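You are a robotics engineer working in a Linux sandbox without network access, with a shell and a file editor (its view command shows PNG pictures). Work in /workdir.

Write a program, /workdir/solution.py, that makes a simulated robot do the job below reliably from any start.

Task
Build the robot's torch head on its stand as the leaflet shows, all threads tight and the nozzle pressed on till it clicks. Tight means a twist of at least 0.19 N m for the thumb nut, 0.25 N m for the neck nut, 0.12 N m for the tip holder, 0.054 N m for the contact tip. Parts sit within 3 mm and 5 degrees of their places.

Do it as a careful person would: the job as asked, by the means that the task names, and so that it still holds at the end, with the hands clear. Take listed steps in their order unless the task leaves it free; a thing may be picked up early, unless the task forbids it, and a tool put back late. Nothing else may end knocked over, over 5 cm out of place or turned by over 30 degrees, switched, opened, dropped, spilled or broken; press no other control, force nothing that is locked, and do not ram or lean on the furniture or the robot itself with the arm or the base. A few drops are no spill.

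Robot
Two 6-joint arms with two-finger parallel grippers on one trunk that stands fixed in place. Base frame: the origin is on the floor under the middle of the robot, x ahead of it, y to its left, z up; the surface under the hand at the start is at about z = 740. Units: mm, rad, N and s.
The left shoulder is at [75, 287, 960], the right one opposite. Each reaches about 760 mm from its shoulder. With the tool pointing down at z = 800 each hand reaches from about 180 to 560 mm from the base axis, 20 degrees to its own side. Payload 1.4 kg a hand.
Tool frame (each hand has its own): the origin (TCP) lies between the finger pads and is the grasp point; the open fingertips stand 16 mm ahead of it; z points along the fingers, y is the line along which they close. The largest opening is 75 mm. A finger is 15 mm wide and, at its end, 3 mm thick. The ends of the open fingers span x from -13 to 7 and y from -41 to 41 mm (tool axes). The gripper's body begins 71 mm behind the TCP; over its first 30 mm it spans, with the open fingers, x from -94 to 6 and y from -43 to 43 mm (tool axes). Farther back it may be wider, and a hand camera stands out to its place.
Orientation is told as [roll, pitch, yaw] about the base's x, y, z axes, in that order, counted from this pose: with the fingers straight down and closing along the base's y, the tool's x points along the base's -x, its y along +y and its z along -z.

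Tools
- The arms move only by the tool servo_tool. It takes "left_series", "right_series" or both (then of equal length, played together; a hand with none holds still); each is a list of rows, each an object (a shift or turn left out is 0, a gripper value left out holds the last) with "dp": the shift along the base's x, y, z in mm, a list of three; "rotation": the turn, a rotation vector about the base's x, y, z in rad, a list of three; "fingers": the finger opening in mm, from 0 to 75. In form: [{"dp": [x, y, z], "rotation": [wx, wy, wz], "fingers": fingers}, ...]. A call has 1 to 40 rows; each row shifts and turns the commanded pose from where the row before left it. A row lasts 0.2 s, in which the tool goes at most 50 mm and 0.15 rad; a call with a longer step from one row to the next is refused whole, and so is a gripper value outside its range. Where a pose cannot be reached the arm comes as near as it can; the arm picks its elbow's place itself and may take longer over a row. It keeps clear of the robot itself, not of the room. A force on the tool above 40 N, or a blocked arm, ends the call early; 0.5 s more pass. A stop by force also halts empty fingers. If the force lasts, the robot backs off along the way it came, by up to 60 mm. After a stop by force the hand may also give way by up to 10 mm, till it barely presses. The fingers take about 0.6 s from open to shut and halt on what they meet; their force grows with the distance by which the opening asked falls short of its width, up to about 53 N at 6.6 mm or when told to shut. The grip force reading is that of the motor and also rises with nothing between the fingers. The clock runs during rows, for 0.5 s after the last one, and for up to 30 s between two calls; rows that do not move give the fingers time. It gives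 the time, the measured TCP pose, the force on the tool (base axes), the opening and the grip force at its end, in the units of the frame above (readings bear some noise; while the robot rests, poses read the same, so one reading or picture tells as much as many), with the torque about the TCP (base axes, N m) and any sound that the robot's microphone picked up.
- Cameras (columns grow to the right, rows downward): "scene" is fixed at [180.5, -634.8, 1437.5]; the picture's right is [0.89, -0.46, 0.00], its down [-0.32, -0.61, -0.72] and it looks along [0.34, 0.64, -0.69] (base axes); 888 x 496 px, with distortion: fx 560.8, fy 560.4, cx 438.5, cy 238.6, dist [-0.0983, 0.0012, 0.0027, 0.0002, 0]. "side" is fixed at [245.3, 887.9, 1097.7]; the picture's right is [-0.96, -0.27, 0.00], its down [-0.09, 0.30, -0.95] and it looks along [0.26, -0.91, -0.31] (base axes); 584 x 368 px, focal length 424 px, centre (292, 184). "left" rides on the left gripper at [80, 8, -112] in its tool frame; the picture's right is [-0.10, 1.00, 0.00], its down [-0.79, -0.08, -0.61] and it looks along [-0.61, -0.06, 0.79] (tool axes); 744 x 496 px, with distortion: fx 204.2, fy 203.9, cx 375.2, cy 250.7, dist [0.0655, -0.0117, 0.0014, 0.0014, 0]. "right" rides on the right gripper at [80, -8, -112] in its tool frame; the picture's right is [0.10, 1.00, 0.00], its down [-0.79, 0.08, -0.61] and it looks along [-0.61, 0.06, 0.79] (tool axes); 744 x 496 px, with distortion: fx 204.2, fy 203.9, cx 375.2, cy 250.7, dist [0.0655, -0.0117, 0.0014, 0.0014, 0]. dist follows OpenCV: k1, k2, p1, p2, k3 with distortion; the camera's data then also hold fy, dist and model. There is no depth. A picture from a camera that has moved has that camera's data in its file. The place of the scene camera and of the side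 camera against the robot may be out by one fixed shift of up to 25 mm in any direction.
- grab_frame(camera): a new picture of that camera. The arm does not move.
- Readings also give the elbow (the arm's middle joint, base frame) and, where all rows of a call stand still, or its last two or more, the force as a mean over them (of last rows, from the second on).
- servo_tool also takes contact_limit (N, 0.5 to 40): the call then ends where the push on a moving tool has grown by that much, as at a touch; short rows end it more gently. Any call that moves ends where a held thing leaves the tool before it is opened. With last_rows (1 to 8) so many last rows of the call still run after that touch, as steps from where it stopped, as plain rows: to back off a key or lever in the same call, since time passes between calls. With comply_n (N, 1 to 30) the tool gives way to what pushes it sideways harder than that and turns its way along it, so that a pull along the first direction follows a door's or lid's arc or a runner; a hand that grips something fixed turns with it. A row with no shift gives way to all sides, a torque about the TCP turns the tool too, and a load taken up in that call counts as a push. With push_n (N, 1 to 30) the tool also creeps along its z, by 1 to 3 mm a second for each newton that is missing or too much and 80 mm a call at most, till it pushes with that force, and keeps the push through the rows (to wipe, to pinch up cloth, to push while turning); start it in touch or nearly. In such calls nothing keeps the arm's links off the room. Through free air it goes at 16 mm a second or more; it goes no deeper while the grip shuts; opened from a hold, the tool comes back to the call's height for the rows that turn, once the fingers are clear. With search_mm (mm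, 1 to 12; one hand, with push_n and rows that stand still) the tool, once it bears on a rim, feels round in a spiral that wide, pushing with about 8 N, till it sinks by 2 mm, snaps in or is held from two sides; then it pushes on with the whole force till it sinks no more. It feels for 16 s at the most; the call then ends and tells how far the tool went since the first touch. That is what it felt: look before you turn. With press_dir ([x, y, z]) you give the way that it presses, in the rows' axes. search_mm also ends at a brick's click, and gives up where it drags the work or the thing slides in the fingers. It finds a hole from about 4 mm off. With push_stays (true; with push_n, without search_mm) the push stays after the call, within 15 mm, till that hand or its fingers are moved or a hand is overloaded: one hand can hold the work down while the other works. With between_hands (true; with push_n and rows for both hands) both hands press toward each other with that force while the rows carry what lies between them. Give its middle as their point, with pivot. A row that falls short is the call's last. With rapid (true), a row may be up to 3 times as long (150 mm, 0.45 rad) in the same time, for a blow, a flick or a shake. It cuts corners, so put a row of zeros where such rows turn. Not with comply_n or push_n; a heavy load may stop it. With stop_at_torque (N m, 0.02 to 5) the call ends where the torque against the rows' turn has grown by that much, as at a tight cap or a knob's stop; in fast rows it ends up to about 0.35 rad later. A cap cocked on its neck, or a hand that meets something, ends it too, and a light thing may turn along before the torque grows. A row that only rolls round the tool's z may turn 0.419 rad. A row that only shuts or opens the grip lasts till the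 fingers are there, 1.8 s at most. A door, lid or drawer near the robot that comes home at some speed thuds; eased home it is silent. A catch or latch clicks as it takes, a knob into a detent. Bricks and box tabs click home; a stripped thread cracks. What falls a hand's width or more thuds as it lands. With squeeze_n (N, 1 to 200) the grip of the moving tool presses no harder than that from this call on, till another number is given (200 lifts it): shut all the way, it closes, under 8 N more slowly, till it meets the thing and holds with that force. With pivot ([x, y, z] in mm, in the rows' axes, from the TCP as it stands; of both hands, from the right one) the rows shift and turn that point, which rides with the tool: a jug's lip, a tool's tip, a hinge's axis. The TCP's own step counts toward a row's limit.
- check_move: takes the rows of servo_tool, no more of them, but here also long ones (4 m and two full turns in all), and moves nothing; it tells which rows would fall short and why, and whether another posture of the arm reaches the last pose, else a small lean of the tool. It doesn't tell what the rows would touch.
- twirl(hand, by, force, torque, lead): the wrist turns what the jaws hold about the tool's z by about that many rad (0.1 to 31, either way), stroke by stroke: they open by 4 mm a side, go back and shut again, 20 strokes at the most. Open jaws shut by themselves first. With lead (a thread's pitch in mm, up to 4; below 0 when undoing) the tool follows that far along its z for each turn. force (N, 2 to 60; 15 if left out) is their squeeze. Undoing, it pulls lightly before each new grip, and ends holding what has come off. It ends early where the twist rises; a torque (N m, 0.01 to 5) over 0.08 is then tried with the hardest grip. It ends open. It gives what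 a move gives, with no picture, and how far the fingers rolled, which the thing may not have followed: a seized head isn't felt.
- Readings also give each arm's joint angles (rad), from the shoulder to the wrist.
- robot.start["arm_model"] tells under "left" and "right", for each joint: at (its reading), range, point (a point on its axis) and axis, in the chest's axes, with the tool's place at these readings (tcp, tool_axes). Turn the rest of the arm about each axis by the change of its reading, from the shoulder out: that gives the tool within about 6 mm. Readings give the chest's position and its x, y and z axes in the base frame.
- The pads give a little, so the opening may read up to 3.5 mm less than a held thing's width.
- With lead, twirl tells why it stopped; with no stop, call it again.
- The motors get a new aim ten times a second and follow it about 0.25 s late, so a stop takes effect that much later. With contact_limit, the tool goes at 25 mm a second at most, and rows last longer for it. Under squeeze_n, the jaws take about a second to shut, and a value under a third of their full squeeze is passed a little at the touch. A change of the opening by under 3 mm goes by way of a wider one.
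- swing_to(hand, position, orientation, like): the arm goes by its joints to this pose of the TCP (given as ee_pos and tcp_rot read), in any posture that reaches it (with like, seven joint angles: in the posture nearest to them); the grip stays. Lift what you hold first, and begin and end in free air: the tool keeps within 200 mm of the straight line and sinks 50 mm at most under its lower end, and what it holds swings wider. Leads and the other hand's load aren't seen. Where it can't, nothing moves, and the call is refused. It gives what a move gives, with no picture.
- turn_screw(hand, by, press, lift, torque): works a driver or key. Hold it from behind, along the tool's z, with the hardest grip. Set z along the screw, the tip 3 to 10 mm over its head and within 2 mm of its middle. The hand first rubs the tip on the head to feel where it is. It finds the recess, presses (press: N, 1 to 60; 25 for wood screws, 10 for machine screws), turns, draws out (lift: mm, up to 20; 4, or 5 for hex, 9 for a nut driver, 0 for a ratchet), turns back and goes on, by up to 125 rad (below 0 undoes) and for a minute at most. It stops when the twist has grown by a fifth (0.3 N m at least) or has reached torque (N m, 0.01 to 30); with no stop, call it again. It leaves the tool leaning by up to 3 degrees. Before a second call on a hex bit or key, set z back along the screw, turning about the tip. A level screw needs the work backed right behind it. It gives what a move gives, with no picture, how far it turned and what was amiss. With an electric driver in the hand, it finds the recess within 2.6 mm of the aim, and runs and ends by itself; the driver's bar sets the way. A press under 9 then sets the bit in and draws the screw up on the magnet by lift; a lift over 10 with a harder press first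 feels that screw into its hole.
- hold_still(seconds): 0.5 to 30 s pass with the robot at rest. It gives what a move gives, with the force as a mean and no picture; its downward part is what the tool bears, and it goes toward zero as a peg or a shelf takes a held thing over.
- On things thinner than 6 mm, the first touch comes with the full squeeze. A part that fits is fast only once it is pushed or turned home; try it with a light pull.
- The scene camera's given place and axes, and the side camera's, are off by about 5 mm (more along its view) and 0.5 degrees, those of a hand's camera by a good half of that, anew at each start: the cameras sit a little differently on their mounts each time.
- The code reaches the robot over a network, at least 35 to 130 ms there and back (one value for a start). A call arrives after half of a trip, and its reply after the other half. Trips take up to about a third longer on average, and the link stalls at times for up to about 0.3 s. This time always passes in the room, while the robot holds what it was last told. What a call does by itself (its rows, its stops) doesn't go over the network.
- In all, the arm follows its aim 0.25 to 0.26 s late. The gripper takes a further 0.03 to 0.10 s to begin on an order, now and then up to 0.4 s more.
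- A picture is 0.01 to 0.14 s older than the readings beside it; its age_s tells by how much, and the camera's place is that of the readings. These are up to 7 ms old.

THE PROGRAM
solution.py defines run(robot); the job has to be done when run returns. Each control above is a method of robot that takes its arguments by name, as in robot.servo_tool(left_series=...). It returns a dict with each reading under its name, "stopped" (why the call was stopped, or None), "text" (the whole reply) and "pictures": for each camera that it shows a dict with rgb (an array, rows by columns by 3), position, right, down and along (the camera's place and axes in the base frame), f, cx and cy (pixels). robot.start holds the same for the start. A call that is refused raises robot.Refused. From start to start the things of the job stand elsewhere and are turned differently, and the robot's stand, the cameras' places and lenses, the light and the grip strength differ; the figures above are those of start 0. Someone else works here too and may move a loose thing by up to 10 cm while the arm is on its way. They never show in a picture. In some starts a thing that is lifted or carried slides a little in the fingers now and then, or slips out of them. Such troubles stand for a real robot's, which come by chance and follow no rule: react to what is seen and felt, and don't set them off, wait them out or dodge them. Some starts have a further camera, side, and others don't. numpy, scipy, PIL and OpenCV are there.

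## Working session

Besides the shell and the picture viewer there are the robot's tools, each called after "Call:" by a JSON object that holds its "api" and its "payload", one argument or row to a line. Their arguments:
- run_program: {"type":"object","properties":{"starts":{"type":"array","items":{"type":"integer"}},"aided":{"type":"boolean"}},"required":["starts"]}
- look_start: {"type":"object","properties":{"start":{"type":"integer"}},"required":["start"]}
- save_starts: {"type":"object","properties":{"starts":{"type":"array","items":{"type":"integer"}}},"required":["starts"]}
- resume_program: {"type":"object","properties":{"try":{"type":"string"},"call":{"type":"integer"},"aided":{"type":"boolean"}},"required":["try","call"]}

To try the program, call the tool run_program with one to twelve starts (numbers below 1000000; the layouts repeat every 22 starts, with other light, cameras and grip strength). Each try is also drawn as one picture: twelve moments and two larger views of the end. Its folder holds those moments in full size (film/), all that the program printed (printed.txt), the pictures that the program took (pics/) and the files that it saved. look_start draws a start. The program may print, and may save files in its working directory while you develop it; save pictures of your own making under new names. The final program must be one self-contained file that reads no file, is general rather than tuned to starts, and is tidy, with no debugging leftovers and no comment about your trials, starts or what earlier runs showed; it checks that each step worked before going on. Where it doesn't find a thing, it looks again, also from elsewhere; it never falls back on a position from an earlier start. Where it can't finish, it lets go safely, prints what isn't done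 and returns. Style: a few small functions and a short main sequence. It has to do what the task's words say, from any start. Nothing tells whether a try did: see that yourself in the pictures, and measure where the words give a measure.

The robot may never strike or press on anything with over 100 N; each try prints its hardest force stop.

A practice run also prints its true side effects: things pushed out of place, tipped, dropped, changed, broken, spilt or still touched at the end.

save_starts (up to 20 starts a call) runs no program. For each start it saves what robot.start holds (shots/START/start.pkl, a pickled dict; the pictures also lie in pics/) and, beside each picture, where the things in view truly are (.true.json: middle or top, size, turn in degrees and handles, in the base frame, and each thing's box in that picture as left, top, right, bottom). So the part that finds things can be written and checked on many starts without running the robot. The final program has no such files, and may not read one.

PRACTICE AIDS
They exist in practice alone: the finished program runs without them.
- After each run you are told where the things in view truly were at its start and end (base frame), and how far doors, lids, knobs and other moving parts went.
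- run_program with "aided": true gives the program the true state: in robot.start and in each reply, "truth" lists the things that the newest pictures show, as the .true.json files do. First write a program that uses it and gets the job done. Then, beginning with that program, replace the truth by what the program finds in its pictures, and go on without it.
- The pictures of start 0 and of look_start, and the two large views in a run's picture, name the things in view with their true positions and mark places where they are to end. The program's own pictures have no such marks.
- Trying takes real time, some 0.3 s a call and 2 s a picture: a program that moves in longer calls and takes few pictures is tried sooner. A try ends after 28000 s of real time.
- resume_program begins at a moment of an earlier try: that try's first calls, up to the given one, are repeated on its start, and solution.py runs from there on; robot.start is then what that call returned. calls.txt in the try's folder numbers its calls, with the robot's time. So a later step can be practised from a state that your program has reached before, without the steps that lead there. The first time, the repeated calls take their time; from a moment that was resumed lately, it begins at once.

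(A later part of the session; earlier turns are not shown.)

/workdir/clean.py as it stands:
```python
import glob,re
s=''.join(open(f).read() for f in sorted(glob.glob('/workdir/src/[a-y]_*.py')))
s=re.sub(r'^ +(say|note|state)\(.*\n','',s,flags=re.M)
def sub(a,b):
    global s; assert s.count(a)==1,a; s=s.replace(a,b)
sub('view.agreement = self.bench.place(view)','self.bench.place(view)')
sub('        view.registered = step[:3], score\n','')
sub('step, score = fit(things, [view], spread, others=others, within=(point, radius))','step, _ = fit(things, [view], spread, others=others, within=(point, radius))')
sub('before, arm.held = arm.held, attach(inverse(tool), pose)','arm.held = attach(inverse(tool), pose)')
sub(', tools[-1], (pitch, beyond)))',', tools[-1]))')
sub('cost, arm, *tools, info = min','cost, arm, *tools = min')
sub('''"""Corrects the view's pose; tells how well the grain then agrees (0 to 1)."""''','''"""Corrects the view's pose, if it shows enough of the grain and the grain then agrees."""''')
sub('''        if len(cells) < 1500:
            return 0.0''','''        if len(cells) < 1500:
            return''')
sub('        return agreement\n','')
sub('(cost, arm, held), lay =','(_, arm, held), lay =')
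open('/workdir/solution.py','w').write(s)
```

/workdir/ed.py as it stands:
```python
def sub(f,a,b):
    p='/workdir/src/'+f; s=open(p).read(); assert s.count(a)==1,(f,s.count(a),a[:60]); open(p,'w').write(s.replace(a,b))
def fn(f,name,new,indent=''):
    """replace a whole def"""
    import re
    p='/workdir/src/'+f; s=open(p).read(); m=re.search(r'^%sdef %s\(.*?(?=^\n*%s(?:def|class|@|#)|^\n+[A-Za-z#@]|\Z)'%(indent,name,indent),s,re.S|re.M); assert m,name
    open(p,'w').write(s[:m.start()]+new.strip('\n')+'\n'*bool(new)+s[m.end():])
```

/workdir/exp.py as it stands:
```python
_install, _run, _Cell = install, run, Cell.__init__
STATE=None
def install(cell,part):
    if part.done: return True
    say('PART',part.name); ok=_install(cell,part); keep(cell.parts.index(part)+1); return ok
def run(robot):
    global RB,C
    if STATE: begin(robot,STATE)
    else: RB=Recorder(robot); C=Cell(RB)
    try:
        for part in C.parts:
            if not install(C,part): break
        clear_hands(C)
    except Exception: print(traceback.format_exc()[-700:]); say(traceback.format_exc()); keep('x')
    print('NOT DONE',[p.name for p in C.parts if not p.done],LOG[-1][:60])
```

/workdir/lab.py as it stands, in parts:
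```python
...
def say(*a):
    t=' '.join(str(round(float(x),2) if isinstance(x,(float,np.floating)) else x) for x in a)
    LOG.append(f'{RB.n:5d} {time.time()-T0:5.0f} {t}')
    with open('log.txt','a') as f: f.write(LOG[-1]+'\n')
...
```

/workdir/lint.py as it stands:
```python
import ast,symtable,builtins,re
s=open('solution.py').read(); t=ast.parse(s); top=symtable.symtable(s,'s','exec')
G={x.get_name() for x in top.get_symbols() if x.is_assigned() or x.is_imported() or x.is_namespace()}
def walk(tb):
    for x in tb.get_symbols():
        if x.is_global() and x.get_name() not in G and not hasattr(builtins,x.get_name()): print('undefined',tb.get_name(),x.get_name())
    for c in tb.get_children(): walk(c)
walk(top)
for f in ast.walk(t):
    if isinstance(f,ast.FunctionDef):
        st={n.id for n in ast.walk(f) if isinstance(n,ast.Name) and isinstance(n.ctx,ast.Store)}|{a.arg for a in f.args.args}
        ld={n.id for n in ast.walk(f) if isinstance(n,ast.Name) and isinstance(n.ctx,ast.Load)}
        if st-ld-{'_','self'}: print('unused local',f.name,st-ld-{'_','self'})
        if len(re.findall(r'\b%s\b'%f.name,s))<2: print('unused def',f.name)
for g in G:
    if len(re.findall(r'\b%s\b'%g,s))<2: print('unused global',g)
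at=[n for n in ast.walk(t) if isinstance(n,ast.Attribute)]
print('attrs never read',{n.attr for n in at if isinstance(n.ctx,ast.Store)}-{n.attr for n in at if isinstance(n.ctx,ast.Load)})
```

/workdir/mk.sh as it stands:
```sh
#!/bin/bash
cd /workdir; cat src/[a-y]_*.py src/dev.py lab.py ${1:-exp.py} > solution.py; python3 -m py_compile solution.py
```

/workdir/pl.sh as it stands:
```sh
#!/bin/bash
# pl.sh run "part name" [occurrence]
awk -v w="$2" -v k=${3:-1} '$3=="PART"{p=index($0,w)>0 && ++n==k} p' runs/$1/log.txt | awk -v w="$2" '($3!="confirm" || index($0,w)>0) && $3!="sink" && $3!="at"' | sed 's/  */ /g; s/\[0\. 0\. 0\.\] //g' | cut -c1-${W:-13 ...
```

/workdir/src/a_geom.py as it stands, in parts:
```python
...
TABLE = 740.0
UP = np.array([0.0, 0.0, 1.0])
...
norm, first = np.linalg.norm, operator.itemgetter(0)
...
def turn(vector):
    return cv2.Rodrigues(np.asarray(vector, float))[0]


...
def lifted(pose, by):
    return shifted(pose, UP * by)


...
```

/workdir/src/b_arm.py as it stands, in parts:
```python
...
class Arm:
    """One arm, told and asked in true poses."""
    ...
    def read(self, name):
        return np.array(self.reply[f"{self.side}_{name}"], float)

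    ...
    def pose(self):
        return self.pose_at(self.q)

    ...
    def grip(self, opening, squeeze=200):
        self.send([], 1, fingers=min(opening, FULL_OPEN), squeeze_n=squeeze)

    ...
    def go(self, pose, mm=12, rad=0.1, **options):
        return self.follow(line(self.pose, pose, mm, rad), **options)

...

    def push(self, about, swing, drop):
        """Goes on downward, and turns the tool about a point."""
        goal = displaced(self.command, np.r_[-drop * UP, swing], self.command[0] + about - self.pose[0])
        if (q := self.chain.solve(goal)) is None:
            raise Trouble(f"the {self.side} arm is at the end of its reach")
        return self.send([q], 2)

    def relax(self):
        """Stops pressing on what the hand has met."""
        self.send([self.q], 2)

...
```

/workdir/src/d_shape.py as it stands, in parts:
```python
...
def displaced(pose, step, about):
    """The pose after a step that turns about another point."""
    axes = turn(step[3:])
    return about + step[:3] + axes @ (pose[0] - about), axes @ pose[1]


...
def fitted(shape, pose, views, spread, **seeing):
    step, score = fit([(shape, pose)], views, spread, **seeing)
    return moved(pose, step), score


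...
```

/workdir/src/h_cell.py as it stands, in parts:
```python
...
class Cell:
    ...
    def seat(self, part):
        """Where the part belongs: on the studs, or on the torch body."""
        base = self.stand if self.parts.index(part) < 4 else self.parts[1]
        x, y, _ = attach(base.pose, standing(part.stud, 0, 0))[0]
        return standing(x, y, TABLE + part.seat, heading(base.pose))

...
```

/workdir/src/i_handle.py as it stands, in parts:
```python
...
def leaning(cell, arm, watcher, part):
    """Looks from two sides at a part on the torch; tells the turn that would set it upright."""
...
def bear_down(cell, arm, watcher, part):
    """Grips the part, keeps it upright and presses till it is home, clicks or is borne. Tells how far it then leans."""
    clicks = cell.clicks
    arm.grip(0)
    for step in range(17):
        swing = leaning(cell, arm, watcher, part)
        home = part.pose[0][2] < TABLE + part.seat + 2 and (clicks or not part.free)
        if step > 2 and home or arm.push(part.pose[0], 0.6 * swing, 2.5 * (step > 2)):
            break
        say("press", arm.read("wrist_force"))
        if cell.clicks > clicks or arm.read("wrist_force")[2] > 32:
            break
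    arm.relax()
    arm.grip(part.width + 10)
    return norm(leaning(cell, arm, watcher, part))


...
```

```bash
cd /workdir && python3 - <<'E'
exec(open('ed.py').read())
sub('b_arm.py','''    def push(self, about, swing, drop):
        """Goes on downward, and turns the tool about a point."""
        goal = displaced(self.command, np.r_[-drop * UP, swing], self.command[0] + about - self.pose[0])''','''    def push(self, about, shift, swing):
        """Shifts the command on from where it stands, and turns it about a point."""
        goal = displaced(self.command, np.r_[shift, swing], self.command[0] + about - self.pose[0])''')
sub('i_handle.py','''    """Grips the part, keeps it upright and presses till it is home, clicks or is borne. Tells how far it then leans."""
''','''    """Grips the part, keeps it upright and presses till it is home, clicks or is borne. Tells how far it then leans.

    While the part stands on a rim, it is pressed only lightly and led toward the middle.
    """
''')
sub('i_handle.py','''    for step in range(17):
        swing = leaning(cell, arm, watcher, part)
        home = part.pose[0][2] < TABLE + part.seat + 2 and (clicks or not part.free)
        if step > 2 and home or arm.push(part.pose[0], 0.6 * swing, 2.5 * (step > 2)):
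            break
''','''    for step in range(22):
        swing = leaning(cell, arm, watcher, part)
        miss = cell.seat(part)[0] - part.pose[0]
        home, high = miss[2] > -2 and (clicks or not part.free), miss[2] < -part.free - 1.5
        drop = 0.7 if step < 3 or high and norm(miss[:2]) > 0.8 else 2.5
        if step > 2 and home or arm.push(part.pose[0], np.r_[0.7 * high * miss[:2], -drop], 0.6 * swing):
            break
''')
E
cp runs/062_start220/st_12.pkl /tmp/st_220_12.pkl
cat > exp_rim.py <<'E'
_bear=bear_down; FIRST=[1]
def bear_down(cell,arm,watcher,part):
    if FIRST:
        FIRST.pop()
        for ang in (0.7,2.3,3.9,5.4):
            arm.grip(0); arm.go(lifted(arm.pose,9),mm=4); leaning(cell,arm,watcher,part)
            for k in range(3):
                want=cell.seat(part)[0]+2.3*turn(UP*ang)[:,0]+UP*12
                arm.push(part.pose[0],(want-part.pose[0])*0.9,np.zeros(3)); leaning(cell,arm,watcher,part)
            arm.push(part.pose[0],-5*UP,np.zeros(3)); arm.relax(); arm.grip(part.width+10); leaning(cell,arm,watcher,part); say('ON RIM',part.pose[0]-cell.seat(part)[0])
            if ang<5:
                old=Arm.push
                def p(s,about,shift,swing): return 'in' if about[2]<TABLE+part.seat+7 else old(s,about,shift,swing)
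                Arm.push=p; n=RB.n; _bear(cell,arm,watcher,part); Arm.push=old; say('TOOK',(RB.n-n-6)//3,part.pose[0]-cell.seat(part)[0])
                if cell.clicks: break
    return _bear(cell,arm,watcher,part)
exec(open('/workdir/exp.py').read()); STATE='/tmp/st_220_12.pkl'
E
./mk.sh exp_rim.py
```

```text
(no output)
```

Call:
{"api": "resume_program", "payload": {
  "try": "062_start220",
  "call": 1183
}}

```text
start 220: the program ran to its end; ended at 3091 s after 173 calls; force stops 0; side effects: none; picture: runs/063_start220/film.png
truly, at the start (base frame, mm): insulating plate middle [340.0, 234.0, 745.0], turned 81.0 degrees; torch body middle [334.0, -47.0, 766.0], turned -141.0 degrees; rubber boot middle [616.0, 336.0, 755.0], turned 130.0 degrees; torch neck middle [570.0, -155.0, 808.0], turned -90.0 degrees; insulator sleeve middle [303.0, -259.0, 747.0], turned -19.0 degrees; gas diffuser middle [607.0, -104.0, 746.0], turned -173.0 degrees; thumb nut middle [594.0, 96.0, 749.0], turned 169.0 degrees; thumb nut middle [287.0, 435.0, 749.0], turned -5.0 degrees; neck nut middle [420.0, -338.0, 749.0], turned -171.0 degrees; tip holder middle [486.0, -124.0, 758.0], turned 170.0 degrees; contact tip middle [570.0, -270.0, 791.0], turned -90.0 degrees; gas nozzle middle [392.0, -184.0, 777.0], turned -43.0 degrees
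truly, at the end (base frame, mm): insulating plate middle [490.0, 1.0, 773.0], turned 90.0 degrees; torch body middle [490.0, 1.0, 804.0], turned -91.0 degrees; rubber boot middle [490.0, 0.0, 801.0], turned 83.0 degrees; torch neck middle [490.0, 0.0, 856.0], turned -88.0 degrees; insulator sleeve middle [491.0, 0.0, 883.0], turned 19.0 degrees; gas diffuser middle [490.0, 1.0, 919.0], turned -143.0 degrees; thumb nut middle [490.0, 50.0, 795.0], turned 117.0 degrees; thumb nut middle [490.0, -50.0, 795.0], turned -159.0 degrees; neck nut middle [490.0, 1.0, 829.0], turned -149.0 degrees; tip holder middle [490.0, 0.0, 908.0], turned 140.0 degrees; contact tip middle [490.0, 0.0, 934.0], turned -56.0 degrees; gas nozzle middle [490.0, 0.0, 916.0], turned -23.0 degrees
Fitting the gas nozzle: the gas nozzle is not on the torch
NOT DONE []  1354  1605 state 13 calls 1354 cpu 28 MB 258
```

```bash
cd /workdir && N=400 W=100 ./pl.sh 063_start220 "gas nozzle" | grep -v -E "gauge|confirm" | tail -n +9 | awk '$3=="press"{f=$0; sub(/.*press/,"",f); next} {print $0, f; f=""}' | cut -c11- | sed 's/\[(/(/; s/,), (0.8.,)\]/)/' | head -60
```

```text
 blocked e [ 1.7 -0.2 2.9] [ 0.5 -1.5 1.2] cmd [ 0.3 0.4 -0.5] F [2.7 2.3 3.4] 27.9 
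 #11 spot 0.58 [ 2.66 -1.86 -1.17] (0.81,)] 
 #12 lean 0.65 [-2.2 -1.16 14.03] [3. 0.9 0. ] (0.76) 
 #14 lean 0.42 [ 0.48 0.43 -2.39] [3. 1.8 0. ] (0.75) 
 TROUBLE the gas nozzle is not on the torch 
 #16 survey 0 (0.95,), (0.91,)] 
 #34 spot 0.57 [-2.28 4.36 1.71] (0.81,)] 
 #35 lean 0.63 [0.16 0.25 7.5 ] [-1.6 0.3 0. ] (0.78) 
 #37 lean 0.62 [0.04 0.31 8.7 ] [-1.3 0.4 0. ] (0.78)  [-5.6 -5.2 0.1]
 #39 lean 0.63 [0.09 0.31 8.29] [-0.2 0. 0. ] (0.78)  [-6.4 -4.8 -0.2]
 #41 lean 0.63 [0.04 0.27 8.25] [-0.1 0.1 0. ] (0.78)  [-5.2 -4.5 0.3]
 #43 lean 0.63 [0.06 0.25 7.8 ] [-0.1 0. 0. ] (0.78)  [-0.4 0. 2.5]
 #45 lean 0.63 [0.1 0.28 4.28] [-0.2 -0.1 0. ] (0.79)  [3.6 2.1 7.7]
 #47 lean 0.62 [0.06 0.27 3.82] [-0.2 -0.1 0. ] (0.79)  [3. 1.2 9.3]
 #49 lean 0.62 [0.03 0.33 3.06] [-0.1 -0. 0. ] (0.79)  [ 1.4 1. 10.1]
 #51 lean 0.63 [-0. 0.34 2.91] [ 0.1 -0.1 0. ] (0.79)  [-6.7 -4. 7.6]
 #53 lean 0.63 [-0.01 0.32 2.55] [ 0.1 -0.1 0. ] (0.79)  [-1.7 -2.1 12.7]
 !! ['heard: snap'] 
 #55 lean 0.69 [ 0.11 0.32 -1.61] [ 0.2 -0.1 0. ] (0.78)  [ 0.4 -0.2 14. ]
 #57 spot 0.71 [ 0.34 0.08 -1.39] (0.82,)] 
 rests gas nozzle [ 0.34 0.08 -1.39 0. 0. 0. ] 
 state 13 calls 1354 cpu 28 MB 258 
```

```bash
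cd /workdir && for r in runs/05[567]_* runs/062_*; do echo -n "${r#runs/0}:"| sed 's/_start/./'; N=400 ./pl.sh ${r#runs/} "gas nozzle" | grep -E " blocked " | python3 -c "
import sys,re
print(','.join('%.1f'%(7+float(re.findall(r'-?\d+\.?\d*(?:e[-+]\d+)?',l.split('[')[1])[2])) for l in sys.stdin),end=' ')"; done; grep -n "free" src/*.py | grep -E "part\.free|free=7" | cut -c1-150
```

```text
55.110:9.2,6.0 55.111:5.0 55.112:5.8 55.113:6.9 55.114:9.7 55.115:5.2 55.116:6.9 55.117:5.0 55.118:5.8 55.119:5.4 55.146:7.0 55.148:10.1,4.7 56.133: 56.136:5.1 56.141:5.1 56.149:5.0 56.150:5.5 56.151:27.4,5.1 56.152:6.0 56.170:4.9 57.112:6.9 57.116:7.6 57.136:8.4,45.0,7.9,8.5,5.1 57.150:8.5 62.212:4.9 62.213:10.4,4.8 62.214:5.3 62.215:4.7 62.216:5.5 62.217:5.2 62.218:4.5 62.219:5.3 62.220:8.8 62.221:5.7 62.225:5.1 62.229:5.6 src/e_parts.py:95:               low=6, width=23.6, entry=61.5, seat=45.2, free=7.6, lead=1.25, tight=0.19, stud=x) for x, _ in studs),
src/e_parts.py:112:             low=28, width=28.4, entry=184.8, seat=140, free=7),
src/i_handle.py:227:    lower(cell, arm, watcher, lifted(seat, part.free), point)
src/i_handle.py:463:    part.pose, score = fitted(part.shape, lifted(seat, part.free / 2), views, spread, others=things)
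src/i_handle.py:480:        home, high = miss[2] > -2 and (clicks or not part.free), miss[2] < -part.free - 1.5
src/i_handle.py:506:    if part.free and not cell.clicks:
src/j_main.py:98:    if arm or not cell.on_torch(part) or part.pose[0][2] > TABLE + part.seat + part.free + 3:
src/j_main.py:102:    elif part.free or arm is None:
```

```bash
cd /workdir && python3 - <<'E'
exec(open('ed.py').read())
sub('e_parts.py','seat=140, free=7)','seat=140, free=5)')
sub('i_handle.py','miss[2] < -part.free - 1.5','miss[2] < -part.free - 2.5')
sub('i_handle.py','''    part.pose, score = fitted(part.shape, lifted(seat, part.free / 2), views, spread, others=things)''','''    guess = lifted(seat, 0.75 * (part.pose[0] - seat[0])[2])
    part.pose, score = fitted(part.shape, guess, views, spread, others=things)''')
E
sed -i 's/arm.grip(0); arm.go(lifted(arm.pose,9),mm=4); leaning/arm.grip(0); up=TABLE+part.seat+12-part.pose[0][2]; arm.go(lifted(arm.pose,up),mm=4); part.pose=lifted(part.pose,up+2); leaning/' exp_rim.py; ./mk.sh exp_rim.py
```

```text
(no output)
```

Call:
{"api": "resume_program", "payload": {
  "try": "062_start220",
  "call": 1183
}}

```text
start 220: the program ran to its end; ended at 3037 s after 329 calls; force stops 0; side effects: none; picture: runs/064_start220/film.png
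truly, at the start (base frame, mm): insulating plate middle [340.0, 234.0, 745.0], turned 81.0 degrees; torch body middle [334.0, -47.0, 766.0], turned -141.0 degrees; rubber boot middle [616.0, 336.0, 755.0], turned 130.0 degrees; torch neck middle [570.0, -155.0, 808.0], turned -90.0 degrees; insulator sleeve middle [303.0, -259.0, 747.0], turned -19.0 degrees; gas diffuser middle [607.0, -104.0, 746.0], turned -173.0 degrees; thumb nut middle [594.0, 96.0, 749.0], turned 169.0 degrees; thumb nut middle [287.0, 435.0, 749.0], turned -5.0 degrees; neck nut middle [420.0, -338.0, 749.0], turned -171.0 degrees; tip holder middle [486.0, -124.0, 758.0], turned 170.0 degrees; contact tip middle [570.0, -270.0, 791.0], turned -90.0 degrees; gas nozzle middle [392.0, -184.0, 777.0], turned -43.0 degrees
truly, at the end (base frame, mm): insulating plate middle [490.0, 1.0, 773.0], turned 90.0 degrees; torch body middle [490.0, 0.0, 804.0], turned -91.0 degrees; rubber boot middle [491.0, 0.0, 801.0], turned 83.0 degrees; torch neck middle [490.0, 0.0, 856.0], turned -88.0 degrees; insulator sleeve middle [491.0, 0.0, 883.0], turned 19.0 degrees; gas diffuser middle [490.0, 0.0, 919.0], turned -137.0 degrees; thumb nut middle [490.0, 50.0, 795.0], turned 118.0 degrees; thumb nut middle [490.0, -50.0, 795.0], turned -159.0 degrees; neck nut middle [490.0, 0.0, 829.0], turned -149.0 degrees; tip holder middle [490.0, 0.0, 908.0], turned 141.0 degrees; contact tip middle [490.0, 0.0, 934.0], turned -56.0 degrees; gas nozzle middle [490.0, 0.0, 917.0], turned -17.0 degrees
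NOT DONE []  1510   398 state 13 calls 1510 cpu 36 MB 192
```

```bash
cd /workdir && N=400 W=100 ./pl.sh 064_start220 "gas nozzle" | grep -v -E "gauge|confirm" | tail -n +9 | awk '$3=="press"{f=$0; sub(/.*press/,"",f); next} {print $0, f; f=""}' | cut -c11- | sed -E 's/\[\(.*,\)\]//; s/^ *#[0-9]+ lean//' | head -90
```

```text
locked e [ 0.2 0.1 -1.1] [ 0.7 -1.4 1.2] cmd [ 0.2 0.3 -0.5] F [2.5 2.5 4.1] 28.3 
11 spot 0.67 [ 1.84 -0.89 -1.92]  
12 lean 0.63 [-1.85 -0.82 10.69] [-0.3 -1.5 0. ]  
14 lean 0.62 [ 1.49 1.06 16.88] [-0.6 -1.2 0. ]  
16 lean 0.63 [-1.09 -0.3 12.42] [-0.2 -1.4 0. ]  
18 lean 0.62 [ 2.64 1.7 11.8 ] [-0.1 -0.9 0. ]  
 0.67 [1.99 1.55 9.76] [1.1 1.1 0. ]  
ON RIM [1.99 1.55 9.76] 
 0.64 [1.96 1.27 9.79] [1.5 0.9 0. ]  
 0.63 [1.9 1.2 9.91] [0.5 0.4 0. ]   [4.9 3.7 5. ]
 0.63 [ 1.92 1.2 10.03] [0. 0.1 0. ]   [4.6 3.4 5.8]
 0.63 [ 1.94 1.29 10.09] [-0.2 -0. 0. ]   [4.2 4.2 5.4]
 0.63 [ 1.93 1.29 10.13] [-0.6 -0.3 0. ]   [4.5 3.2 6.3]
 0.63 [ 1.89 1.36 10.29] [-0.9 -0.4 0. ]   [4.5 3.1 6.6]
 0.63 [ 1.41 1.02 10.32] [-0.7 -0.4 0. ]   [-4.3 -4.1 0.4]
 0.64 [-0.19 0.03 10.05] [-0.3 -0.2 0. ]   [2.1 1.8 2.3]
 0.64 [-0.14 0.08 8.54] [-0.2 -0.3 0. ]   [ 1. -0.3 2. ]
 0.64 [-0.14 0.11 7.25] [ 0. -0.2 0. ]   [-4.4 -2.2 1.6]
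 0.64 [-0.09 0.14 5.5 ] [ 0. -0.2 0. ]   [0.2 0.3 5.2]
 0.66 [-0.12 0.13 5.43] [ 0.3 -0.1 0. ]  
TOOK 10 [-0.12 0.13 5.43] 
 0.64 [-0.39 -0.1 10.41] [0.4 0. 0. ]  
 0.63 [-1.13 0.02 11.47] [0.4 0. 0. ]  
 0.62 [-1.56 2.06 14.02] [0.3 0.4 0. ]  
 0.62 [-1.61 1.94 13.98] [0.4 0.3 0. ]  
 0.66 [-2.71 1.27 9.79] [-0.2 0.8 0. ]  
ON RIM [-2.71 1.27 9.79] 
 0.64 [-2.53 1.04 9.91] [-0.1 0.7 0. ]  
 0.64 [-2.5 0.86 9.96] [-0.1 0.6 0. ]   [-0.6 0.1 1.9]
 0.64 [-2.34 1.04 10. ] [0. 0.3 0. ]   [4.1 2.8 5.1]
 0.64 [-2.25 1.14 9.99] [0.2 0.1 0. ]   [-0.1 0.7 5. ]
 0.63 [-2.09 1.26 10.07] [ 0.5 -0.4 0. ]   [-6.1 -2.4 1.7]
 0.63 [-2. 1.36 10.06] [ 0.4 -0.3 0. ]   [0.9 2. 8.7]
 0.63 [-1.89 1.56 10.07] [ 0.4 -0.4 0. ]   [-6.7 -1.9 4.5]
 0.63 [-1.8 1.95 10.03] [ 0.3 -0.2 0. ]   [-3.7 -0.7 6.2]
 0.62 [-1.43 2.01 10.05] [ 0.4 -0.5 0. ]   [-6.6 -1. 5.1]
 0.63 [-1.28 2.37 9.95] [ 0.7 -0. 0. ]   [-1.8 1.6 11.3]
 0.62 [-1.11 2.52 9.98] [0.8 0.1 0. ]   [-0.8 1.5 10.6]
 0.62 [-0.9 2.69 9.96] [0.6 0.1 0. ]   [-2.1 3.8 11.4]
 0.63 [2.5 1.68 9.71] [1. 0.3 0. ]   [-0.2 2.2 10.9]
 0.63 [2.52 1.65 9.6 ] [0.9 0.1 0. ]   [ 1.1 2.3 10.1]
 0.63 [2.57 1.73 9.64] [0.7 0.2 0. ]   [-0.4 2.4 10.2]
 0.63 [2.61 1.95 9.75] [0.3 0.2 0. ]   [1.8 2.4 9.9]
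 0.62 [2.68 1.88 9.88] [-0.6 -0.4 0. ]   [ 1.4 3. 11.1]
 0.63 [ 2.78 1.63 10.03] [-0.6 -0.4 0. ]   [ 0.8 3.5 10. ]
 0.62 [2.87 1.57 9.98] [-0.7 -0.3 0. ]   [2.1 3. 9.6]
 0.63 [ 2.92 1.44 10.06] [-0.7 -0.3 0. ]   [-0.5 2.4 7.6]
 0.63 [ 2.94 1.39 10.05] [-0.7 -0.3 0. ]   [-1.8 2.4 6.6]
 0.63 [ 2.89 1.31 10.11] [-0.6 -0.3 0. ]   [-3.4 -0.7 4.6]
 0.65 [ 2.84 -0.8 9.69] [1.1 0. 0. ]   [2.8 3.1 9.5]
TOOK 21 [ 2.84 -0.8 9.69] 
 0.62 [ 2.22 -1. 9.7 ] [1.2 0.1 0. ]  
 0.62 [ 0.23 -2.03 11.52] [ 1.3 -0.3 0. ]  
 0.61 [-0.75 -2.57 11.99] [ 1.2 -0.4 0. ]  
 0.62 [-1.85 -2.1 11.46] [ 1.3 -0.3 0. ]  
 0.64 [-1.87 -2.02 9.94] [ 0.1 -0.5 0. ]  
ON RIM [-1.87 -2.02 9.94] 
 0.62 [-1.78 -1.92 9.79] [ 0.1 -0.5 0. ]  
 0.62 [-1.94 0.38 10.21] [ 0.1 -0. 0. ]   [-3.2 -2.5 0.1]
 0.62 [-1.18 0.85 10.12] [0.1 0.2 0. ]   [-5.4 -3.8 -0.7]
 0.62 [-1.1 0.94 10.05] [0. 0.2 0. ]   [-1.9 -0.3 0.3]
 0.62 [-1.02 0.95 10.05] [-0. 0.2 0. ]   [2.7 2.2 5.5]
 0.62 [-0.83 1.01 10.08] [-0.1 0. 0. ]   [1.2 2.2 7. ]
 0.62 [-0.68 1.05 10.1 ] [-0. -0. 0.]   [0.6 1.8 5.9]
 0.61 [-0.5 1.55 10.2 ] [-0. -0.3 0. ]   [-3. 0.7 5.4]
 0.62 [-0.27 1.44 10.29] [-0.2 -0.3 0. ]   [0.8 2.1 7.6]
 0.62 [-0.17 0.98 7.92] [ 0.1 -0.5 0. ]   [-6.5 -3.2 -0.4]
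 0.62 [-0.19 1.03 7.68] [ 0.2 -0.5 0. ]   [-6.3 -2.2 0.3]
 0.62 [-0.19 1.24 6.96] [ 0.3 -0.3 0. ]   [1. 1.2 3.5]
 0.64 [-0.09 0.15 6.92] [ 0.5 -0.8 0. ]  
TOOK 11 [-0.09 0.15 6.92] 
 0.62 [-0.17 -0.04 9.36] [ 0.6 -0.8 0. ]  
 0.62 [-0.42 -1. 12.66] [ 0.8 -1. 0. ]  
 0.61 [ 1.51 -1.56 14.68] [ 0.8 -1.2 0. ]  
 0.62 [ 0.23 -2.12 12.81] [ 1. -1.2 0. ]  
 0.65 [-0.3 -2.04 9.66] [ 0.1 -1.5 0. ]  
ON RIM [-0.3 -2.04 9.66] 
 0.63 [-0.27 -2.01 9.66] [ 0.1 -1.5 0. ]  
 0.62 [ 0.42 -1.28 9.84] [ 0.3 -1. 0. ]   [-4.1 -3.6 0. ]
 0.63 [-0.16 0.14 9.49] [-0.1 -0.3 0. ]   [-5.2 -3.8 -0.4]
 0.63 [-0.13 0.15 9.14] [-0.1 -0.3 0. ]   [-4.1 -2.6 0. ]
 0.63 [-0.16 0.3 8.27] [-0. -0.2 0. ]   [-1.4 -0.6 2. ]
 0.63 [-0.11 0.4 6.98] [-0.1 -0.1 0. ]   [-0.6 0.1 4.3]
 0.63 [-0.09 0.55 5.27] [-0.3 0.4 0. ]   [-5.2 -3.8 4.1]
 0.64 [-0.1 0.52 4.78] [-0.3 0.4 0. ]   [-6.6 -4.2 6.4]
 0.63 [-0.09 0.52 4.18] [-0.3 0.4 0. ]   [-6.3 -3.8 7.4]
 0.63 [-0.09 0.71 3.01] [-0. -0.1 0. ]   [-2.9 -2.1 12.8]
!! ['heard: snap'] 
 0.65 [-0.09 0.11 -0.4 ] [0.5 0.1 0. ]   [-3.3 -1.5 10.3]
#170 spot 0.73 [ 0.49 0.01 -1.2 ]  
```

```bash
cd /workdir && python3 - <<'E'
exec(open('ed.py').read())
sub('i_handle.py','drop = 0.7 if step < 3 or high and norm(miss[:2]) > 0.8 else 2.5','drop = -0.3 if high and norm(miss[:2]) > 0.9 else 0.7 if step < 3 else 2.5')
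sub('i_handle.py','it is pressed only lightly and led toward the middle','the hand eases off and leads it toward the middle')
E
./mk.sh exp_rim.py
```

```text
(no output)
```

Call:
{"api": "resume_program", "payload": {
  "try": "062_start220",
  "call": 1183
}}

```text
start 220: the program ran to its end; ended at 2999 s after 266 calls; force stops 0; side effects: none; picture: runs/065_start220/film.png
truly, at the start (base frame, mm): insulating plate middle [340.0, 234.0, 745.0], turned 81.0 degrees; torch body middle [334.0, -47.0, 766.0], turned -141.0 degrees; rubber boot middle [616.0, 336.0, 755.0], turned 130.0 degrees; torch neck middle [570.0, -155.0, 808.0], turned -90.0 degrees; insulator sleeve middle [303.0, -259.0, 747.0], turned -19.0 degrees; gas diffuser middle [607.0, -104.0, 746.0], turned -173.0 degrees; thumb nut middle [594.0, 96.0, 749.0], turned 169.0 degrees; thumb nut middle [287.0, 435.0, 749.0], turned -5.0 degrees; neck nut middle [420.0, -338.0, 749.0], turned -171.0 degrees; tip holder middle [486.0, -124.0, 758.0], turned 170.0 degrees; contact tip middle [570.0, -270.0, 791.0], turned -90.0 degrees; gas nozzle middle [392.0, -184.0, 777.0], turned -43.0 degrees
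truly, at the end (base frame, mm): insulating plate middle [490.0, 1.0, 773.0], turned 90.0 degrees; torch body middle [490.0, 1.0, 804.0], turned -91.0 degrees; rubber boot middle [491.0, 0.0, 801.0], turned 83.0 degrees; torch neck middle [490.0, 0.0, 856.0], turned -88.0 degrees; insulator sleeve middle [491.0, 0.0, 883.0], turned 19.0 degrees; gas diffuser middle [490.0, 0.0, 919.0], turned -140.0 degrees; thumb nut middle [490.0, 50.0, 795.0], turned 118.0 degrees; thumb nut middle [490.0, -50.0, 795.0], turned -159.0 degrees; neck nut middle [490.0, 1.0, 829.0], turned -149.0 degrees; tip holder middle [490.0, 0.0, 908.0], turned 140.0 degrees; contact tip middle [490.0, 0.0, 934.0], turned -56.0 degrees; gas nozzle middle [490.0, 0.0, 916.0], turned -20.0 degrees
NOT DONE []  1447   347 state 13 calls 1447 cpu 26 MB 194
```

```bash
cd /workdir && grep -E "ON RIM|TOOK|snap|TROUBLE|rests" runs/065_start220/log.txt | cut -c1-90
```

```text
 1285   128 ON RIM [0.01 0.15 8.9 ]
 1295   141 TOOK 1 [-0.06  0.17  6.9 ]
 1313   163 ON RIM [-2.37  0.32  9.52]
 1344   203 TOOK 8 [-0.02  0.05  5.66]
 1362   229 ON RIM [-2.78 -1.43  9.9 ]
 1387   261 TOOK 6 [-0.1   0.21  6.81]
 1405   285 ON RIM [-0.04 -2.02  9.62]
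 1439   337 !!  ['heard: snap']
 1447   347 rests gas nozzle [ 0.23  0.3  -1.37  0.    0.    0.  ]
```

```bash
cd /workdir && python3 clean.py && python3 lint.py; cp solution.py final_v2.py; diff final_v1.py final_v2.py
```

```text
undefined top self
unused local likely_poses {'score'}
attrs never read set()
340,342c340,342
<     def push(self, about, swing, drop):
<         """Goes on downward, and turns the tool about a point."""
<         goal = displaced(self.command, np.r_[-drop * UP, swing], self.command[0] + about - self.pose[0])
---
>     def push(self, about, shift, swing):
>         """Shifts the command on from where it stands, and turns it about a point."""
>         goal = displaced(self.command, np.r_[shift, swing], self.command[0] + about - self.pose[0])
818c818
<              low=28, width=28.4, entry=184.8, seat=140, free=7),
---
>              low=28, width=28.4, entry=184.8, seat=140, free=5),
1350a1351,1362
> def straddle(cell, arm, part):
>     """Lowers the open fingers round the part. Where they come to rest off their mark, they rise and come again."""
>     for within in (2.2, 2.6, 3, 4, 7):
>         arm.settle(lifted(attach(part.pose, inverse(arm.held)), 7), within=2, tries=2)
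>         spot(cell, arm, part, 1)
>         sink(arm, part.pose[0][:2], part.pose[0][2], part.pose[0][2] - 2)
>         if norm(arm.foot - part.pose[0]) < within:
>             return
>         rise_by(arm, part.pose[0][2] + 15 - arm.foot[2])
>     raise Trouble(f"the fingers do not get round the {part.name}")
> 
> 
1357,1358d1368
<     arm.settle(lifted(attach(part.pose, inverse(held)), 7), within=2, tries=2)
<     spot(cell, arm, part, 1)
1360c1370
<     sink(arm, part.pose[0][:2], part.pose[0][2], part.pose[0][2] - 2)
---
>     straddle(cell, arm, part)
1676c1686,1687
<     part.pose, score = fitted(part.shape, lifted(seat, part.free / 2), views, spread, others=things)
---
>     guess = lifted(seat, 0.75 * (part.pose[0] - seat[0])[2])
>     part.pose, score = fitted(part.shape, guess, views, spread, others=things)
1683c1694,1697
<     """Grips the part, keeps it upright and presses till it is home, clicks or is borne. Tells how far it then leans."""
---
>     """Grips the part, keeps it upright and presses till it is home, clicks or is borne. Tells how far it then leans.
> 
>     While the part stands on a rim, the hand eases off and leads it toward the middle.
>     """
1686c1700
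<     for step in range(17):
---
>     for step in range(22):
1688,1689c1702,1705
<         home = part.pose[0][2] < TABLE + part.seat + 2 and (clicks or not part.free)
<         if step > 2 and home or arm.push(part.pose[0], 0.6 * swing, 2.5 * (step > 2)):
---
>         miss = cell.seat(part)[0] - part.pose[0]
>         home, high = miss[2] > -2 and (clicks or not part.free), miss[2] < -part.free - 2.5
>         drop = -0.3 if high and norm(miss[:2]) > 0.9 else 0.7 if step < 3 else 2.5
>         if step > 2 and home or arm.push(part.pose[0], np.r_[0.7 * high * miss[:2], -drop], 0.6 * swing):
```

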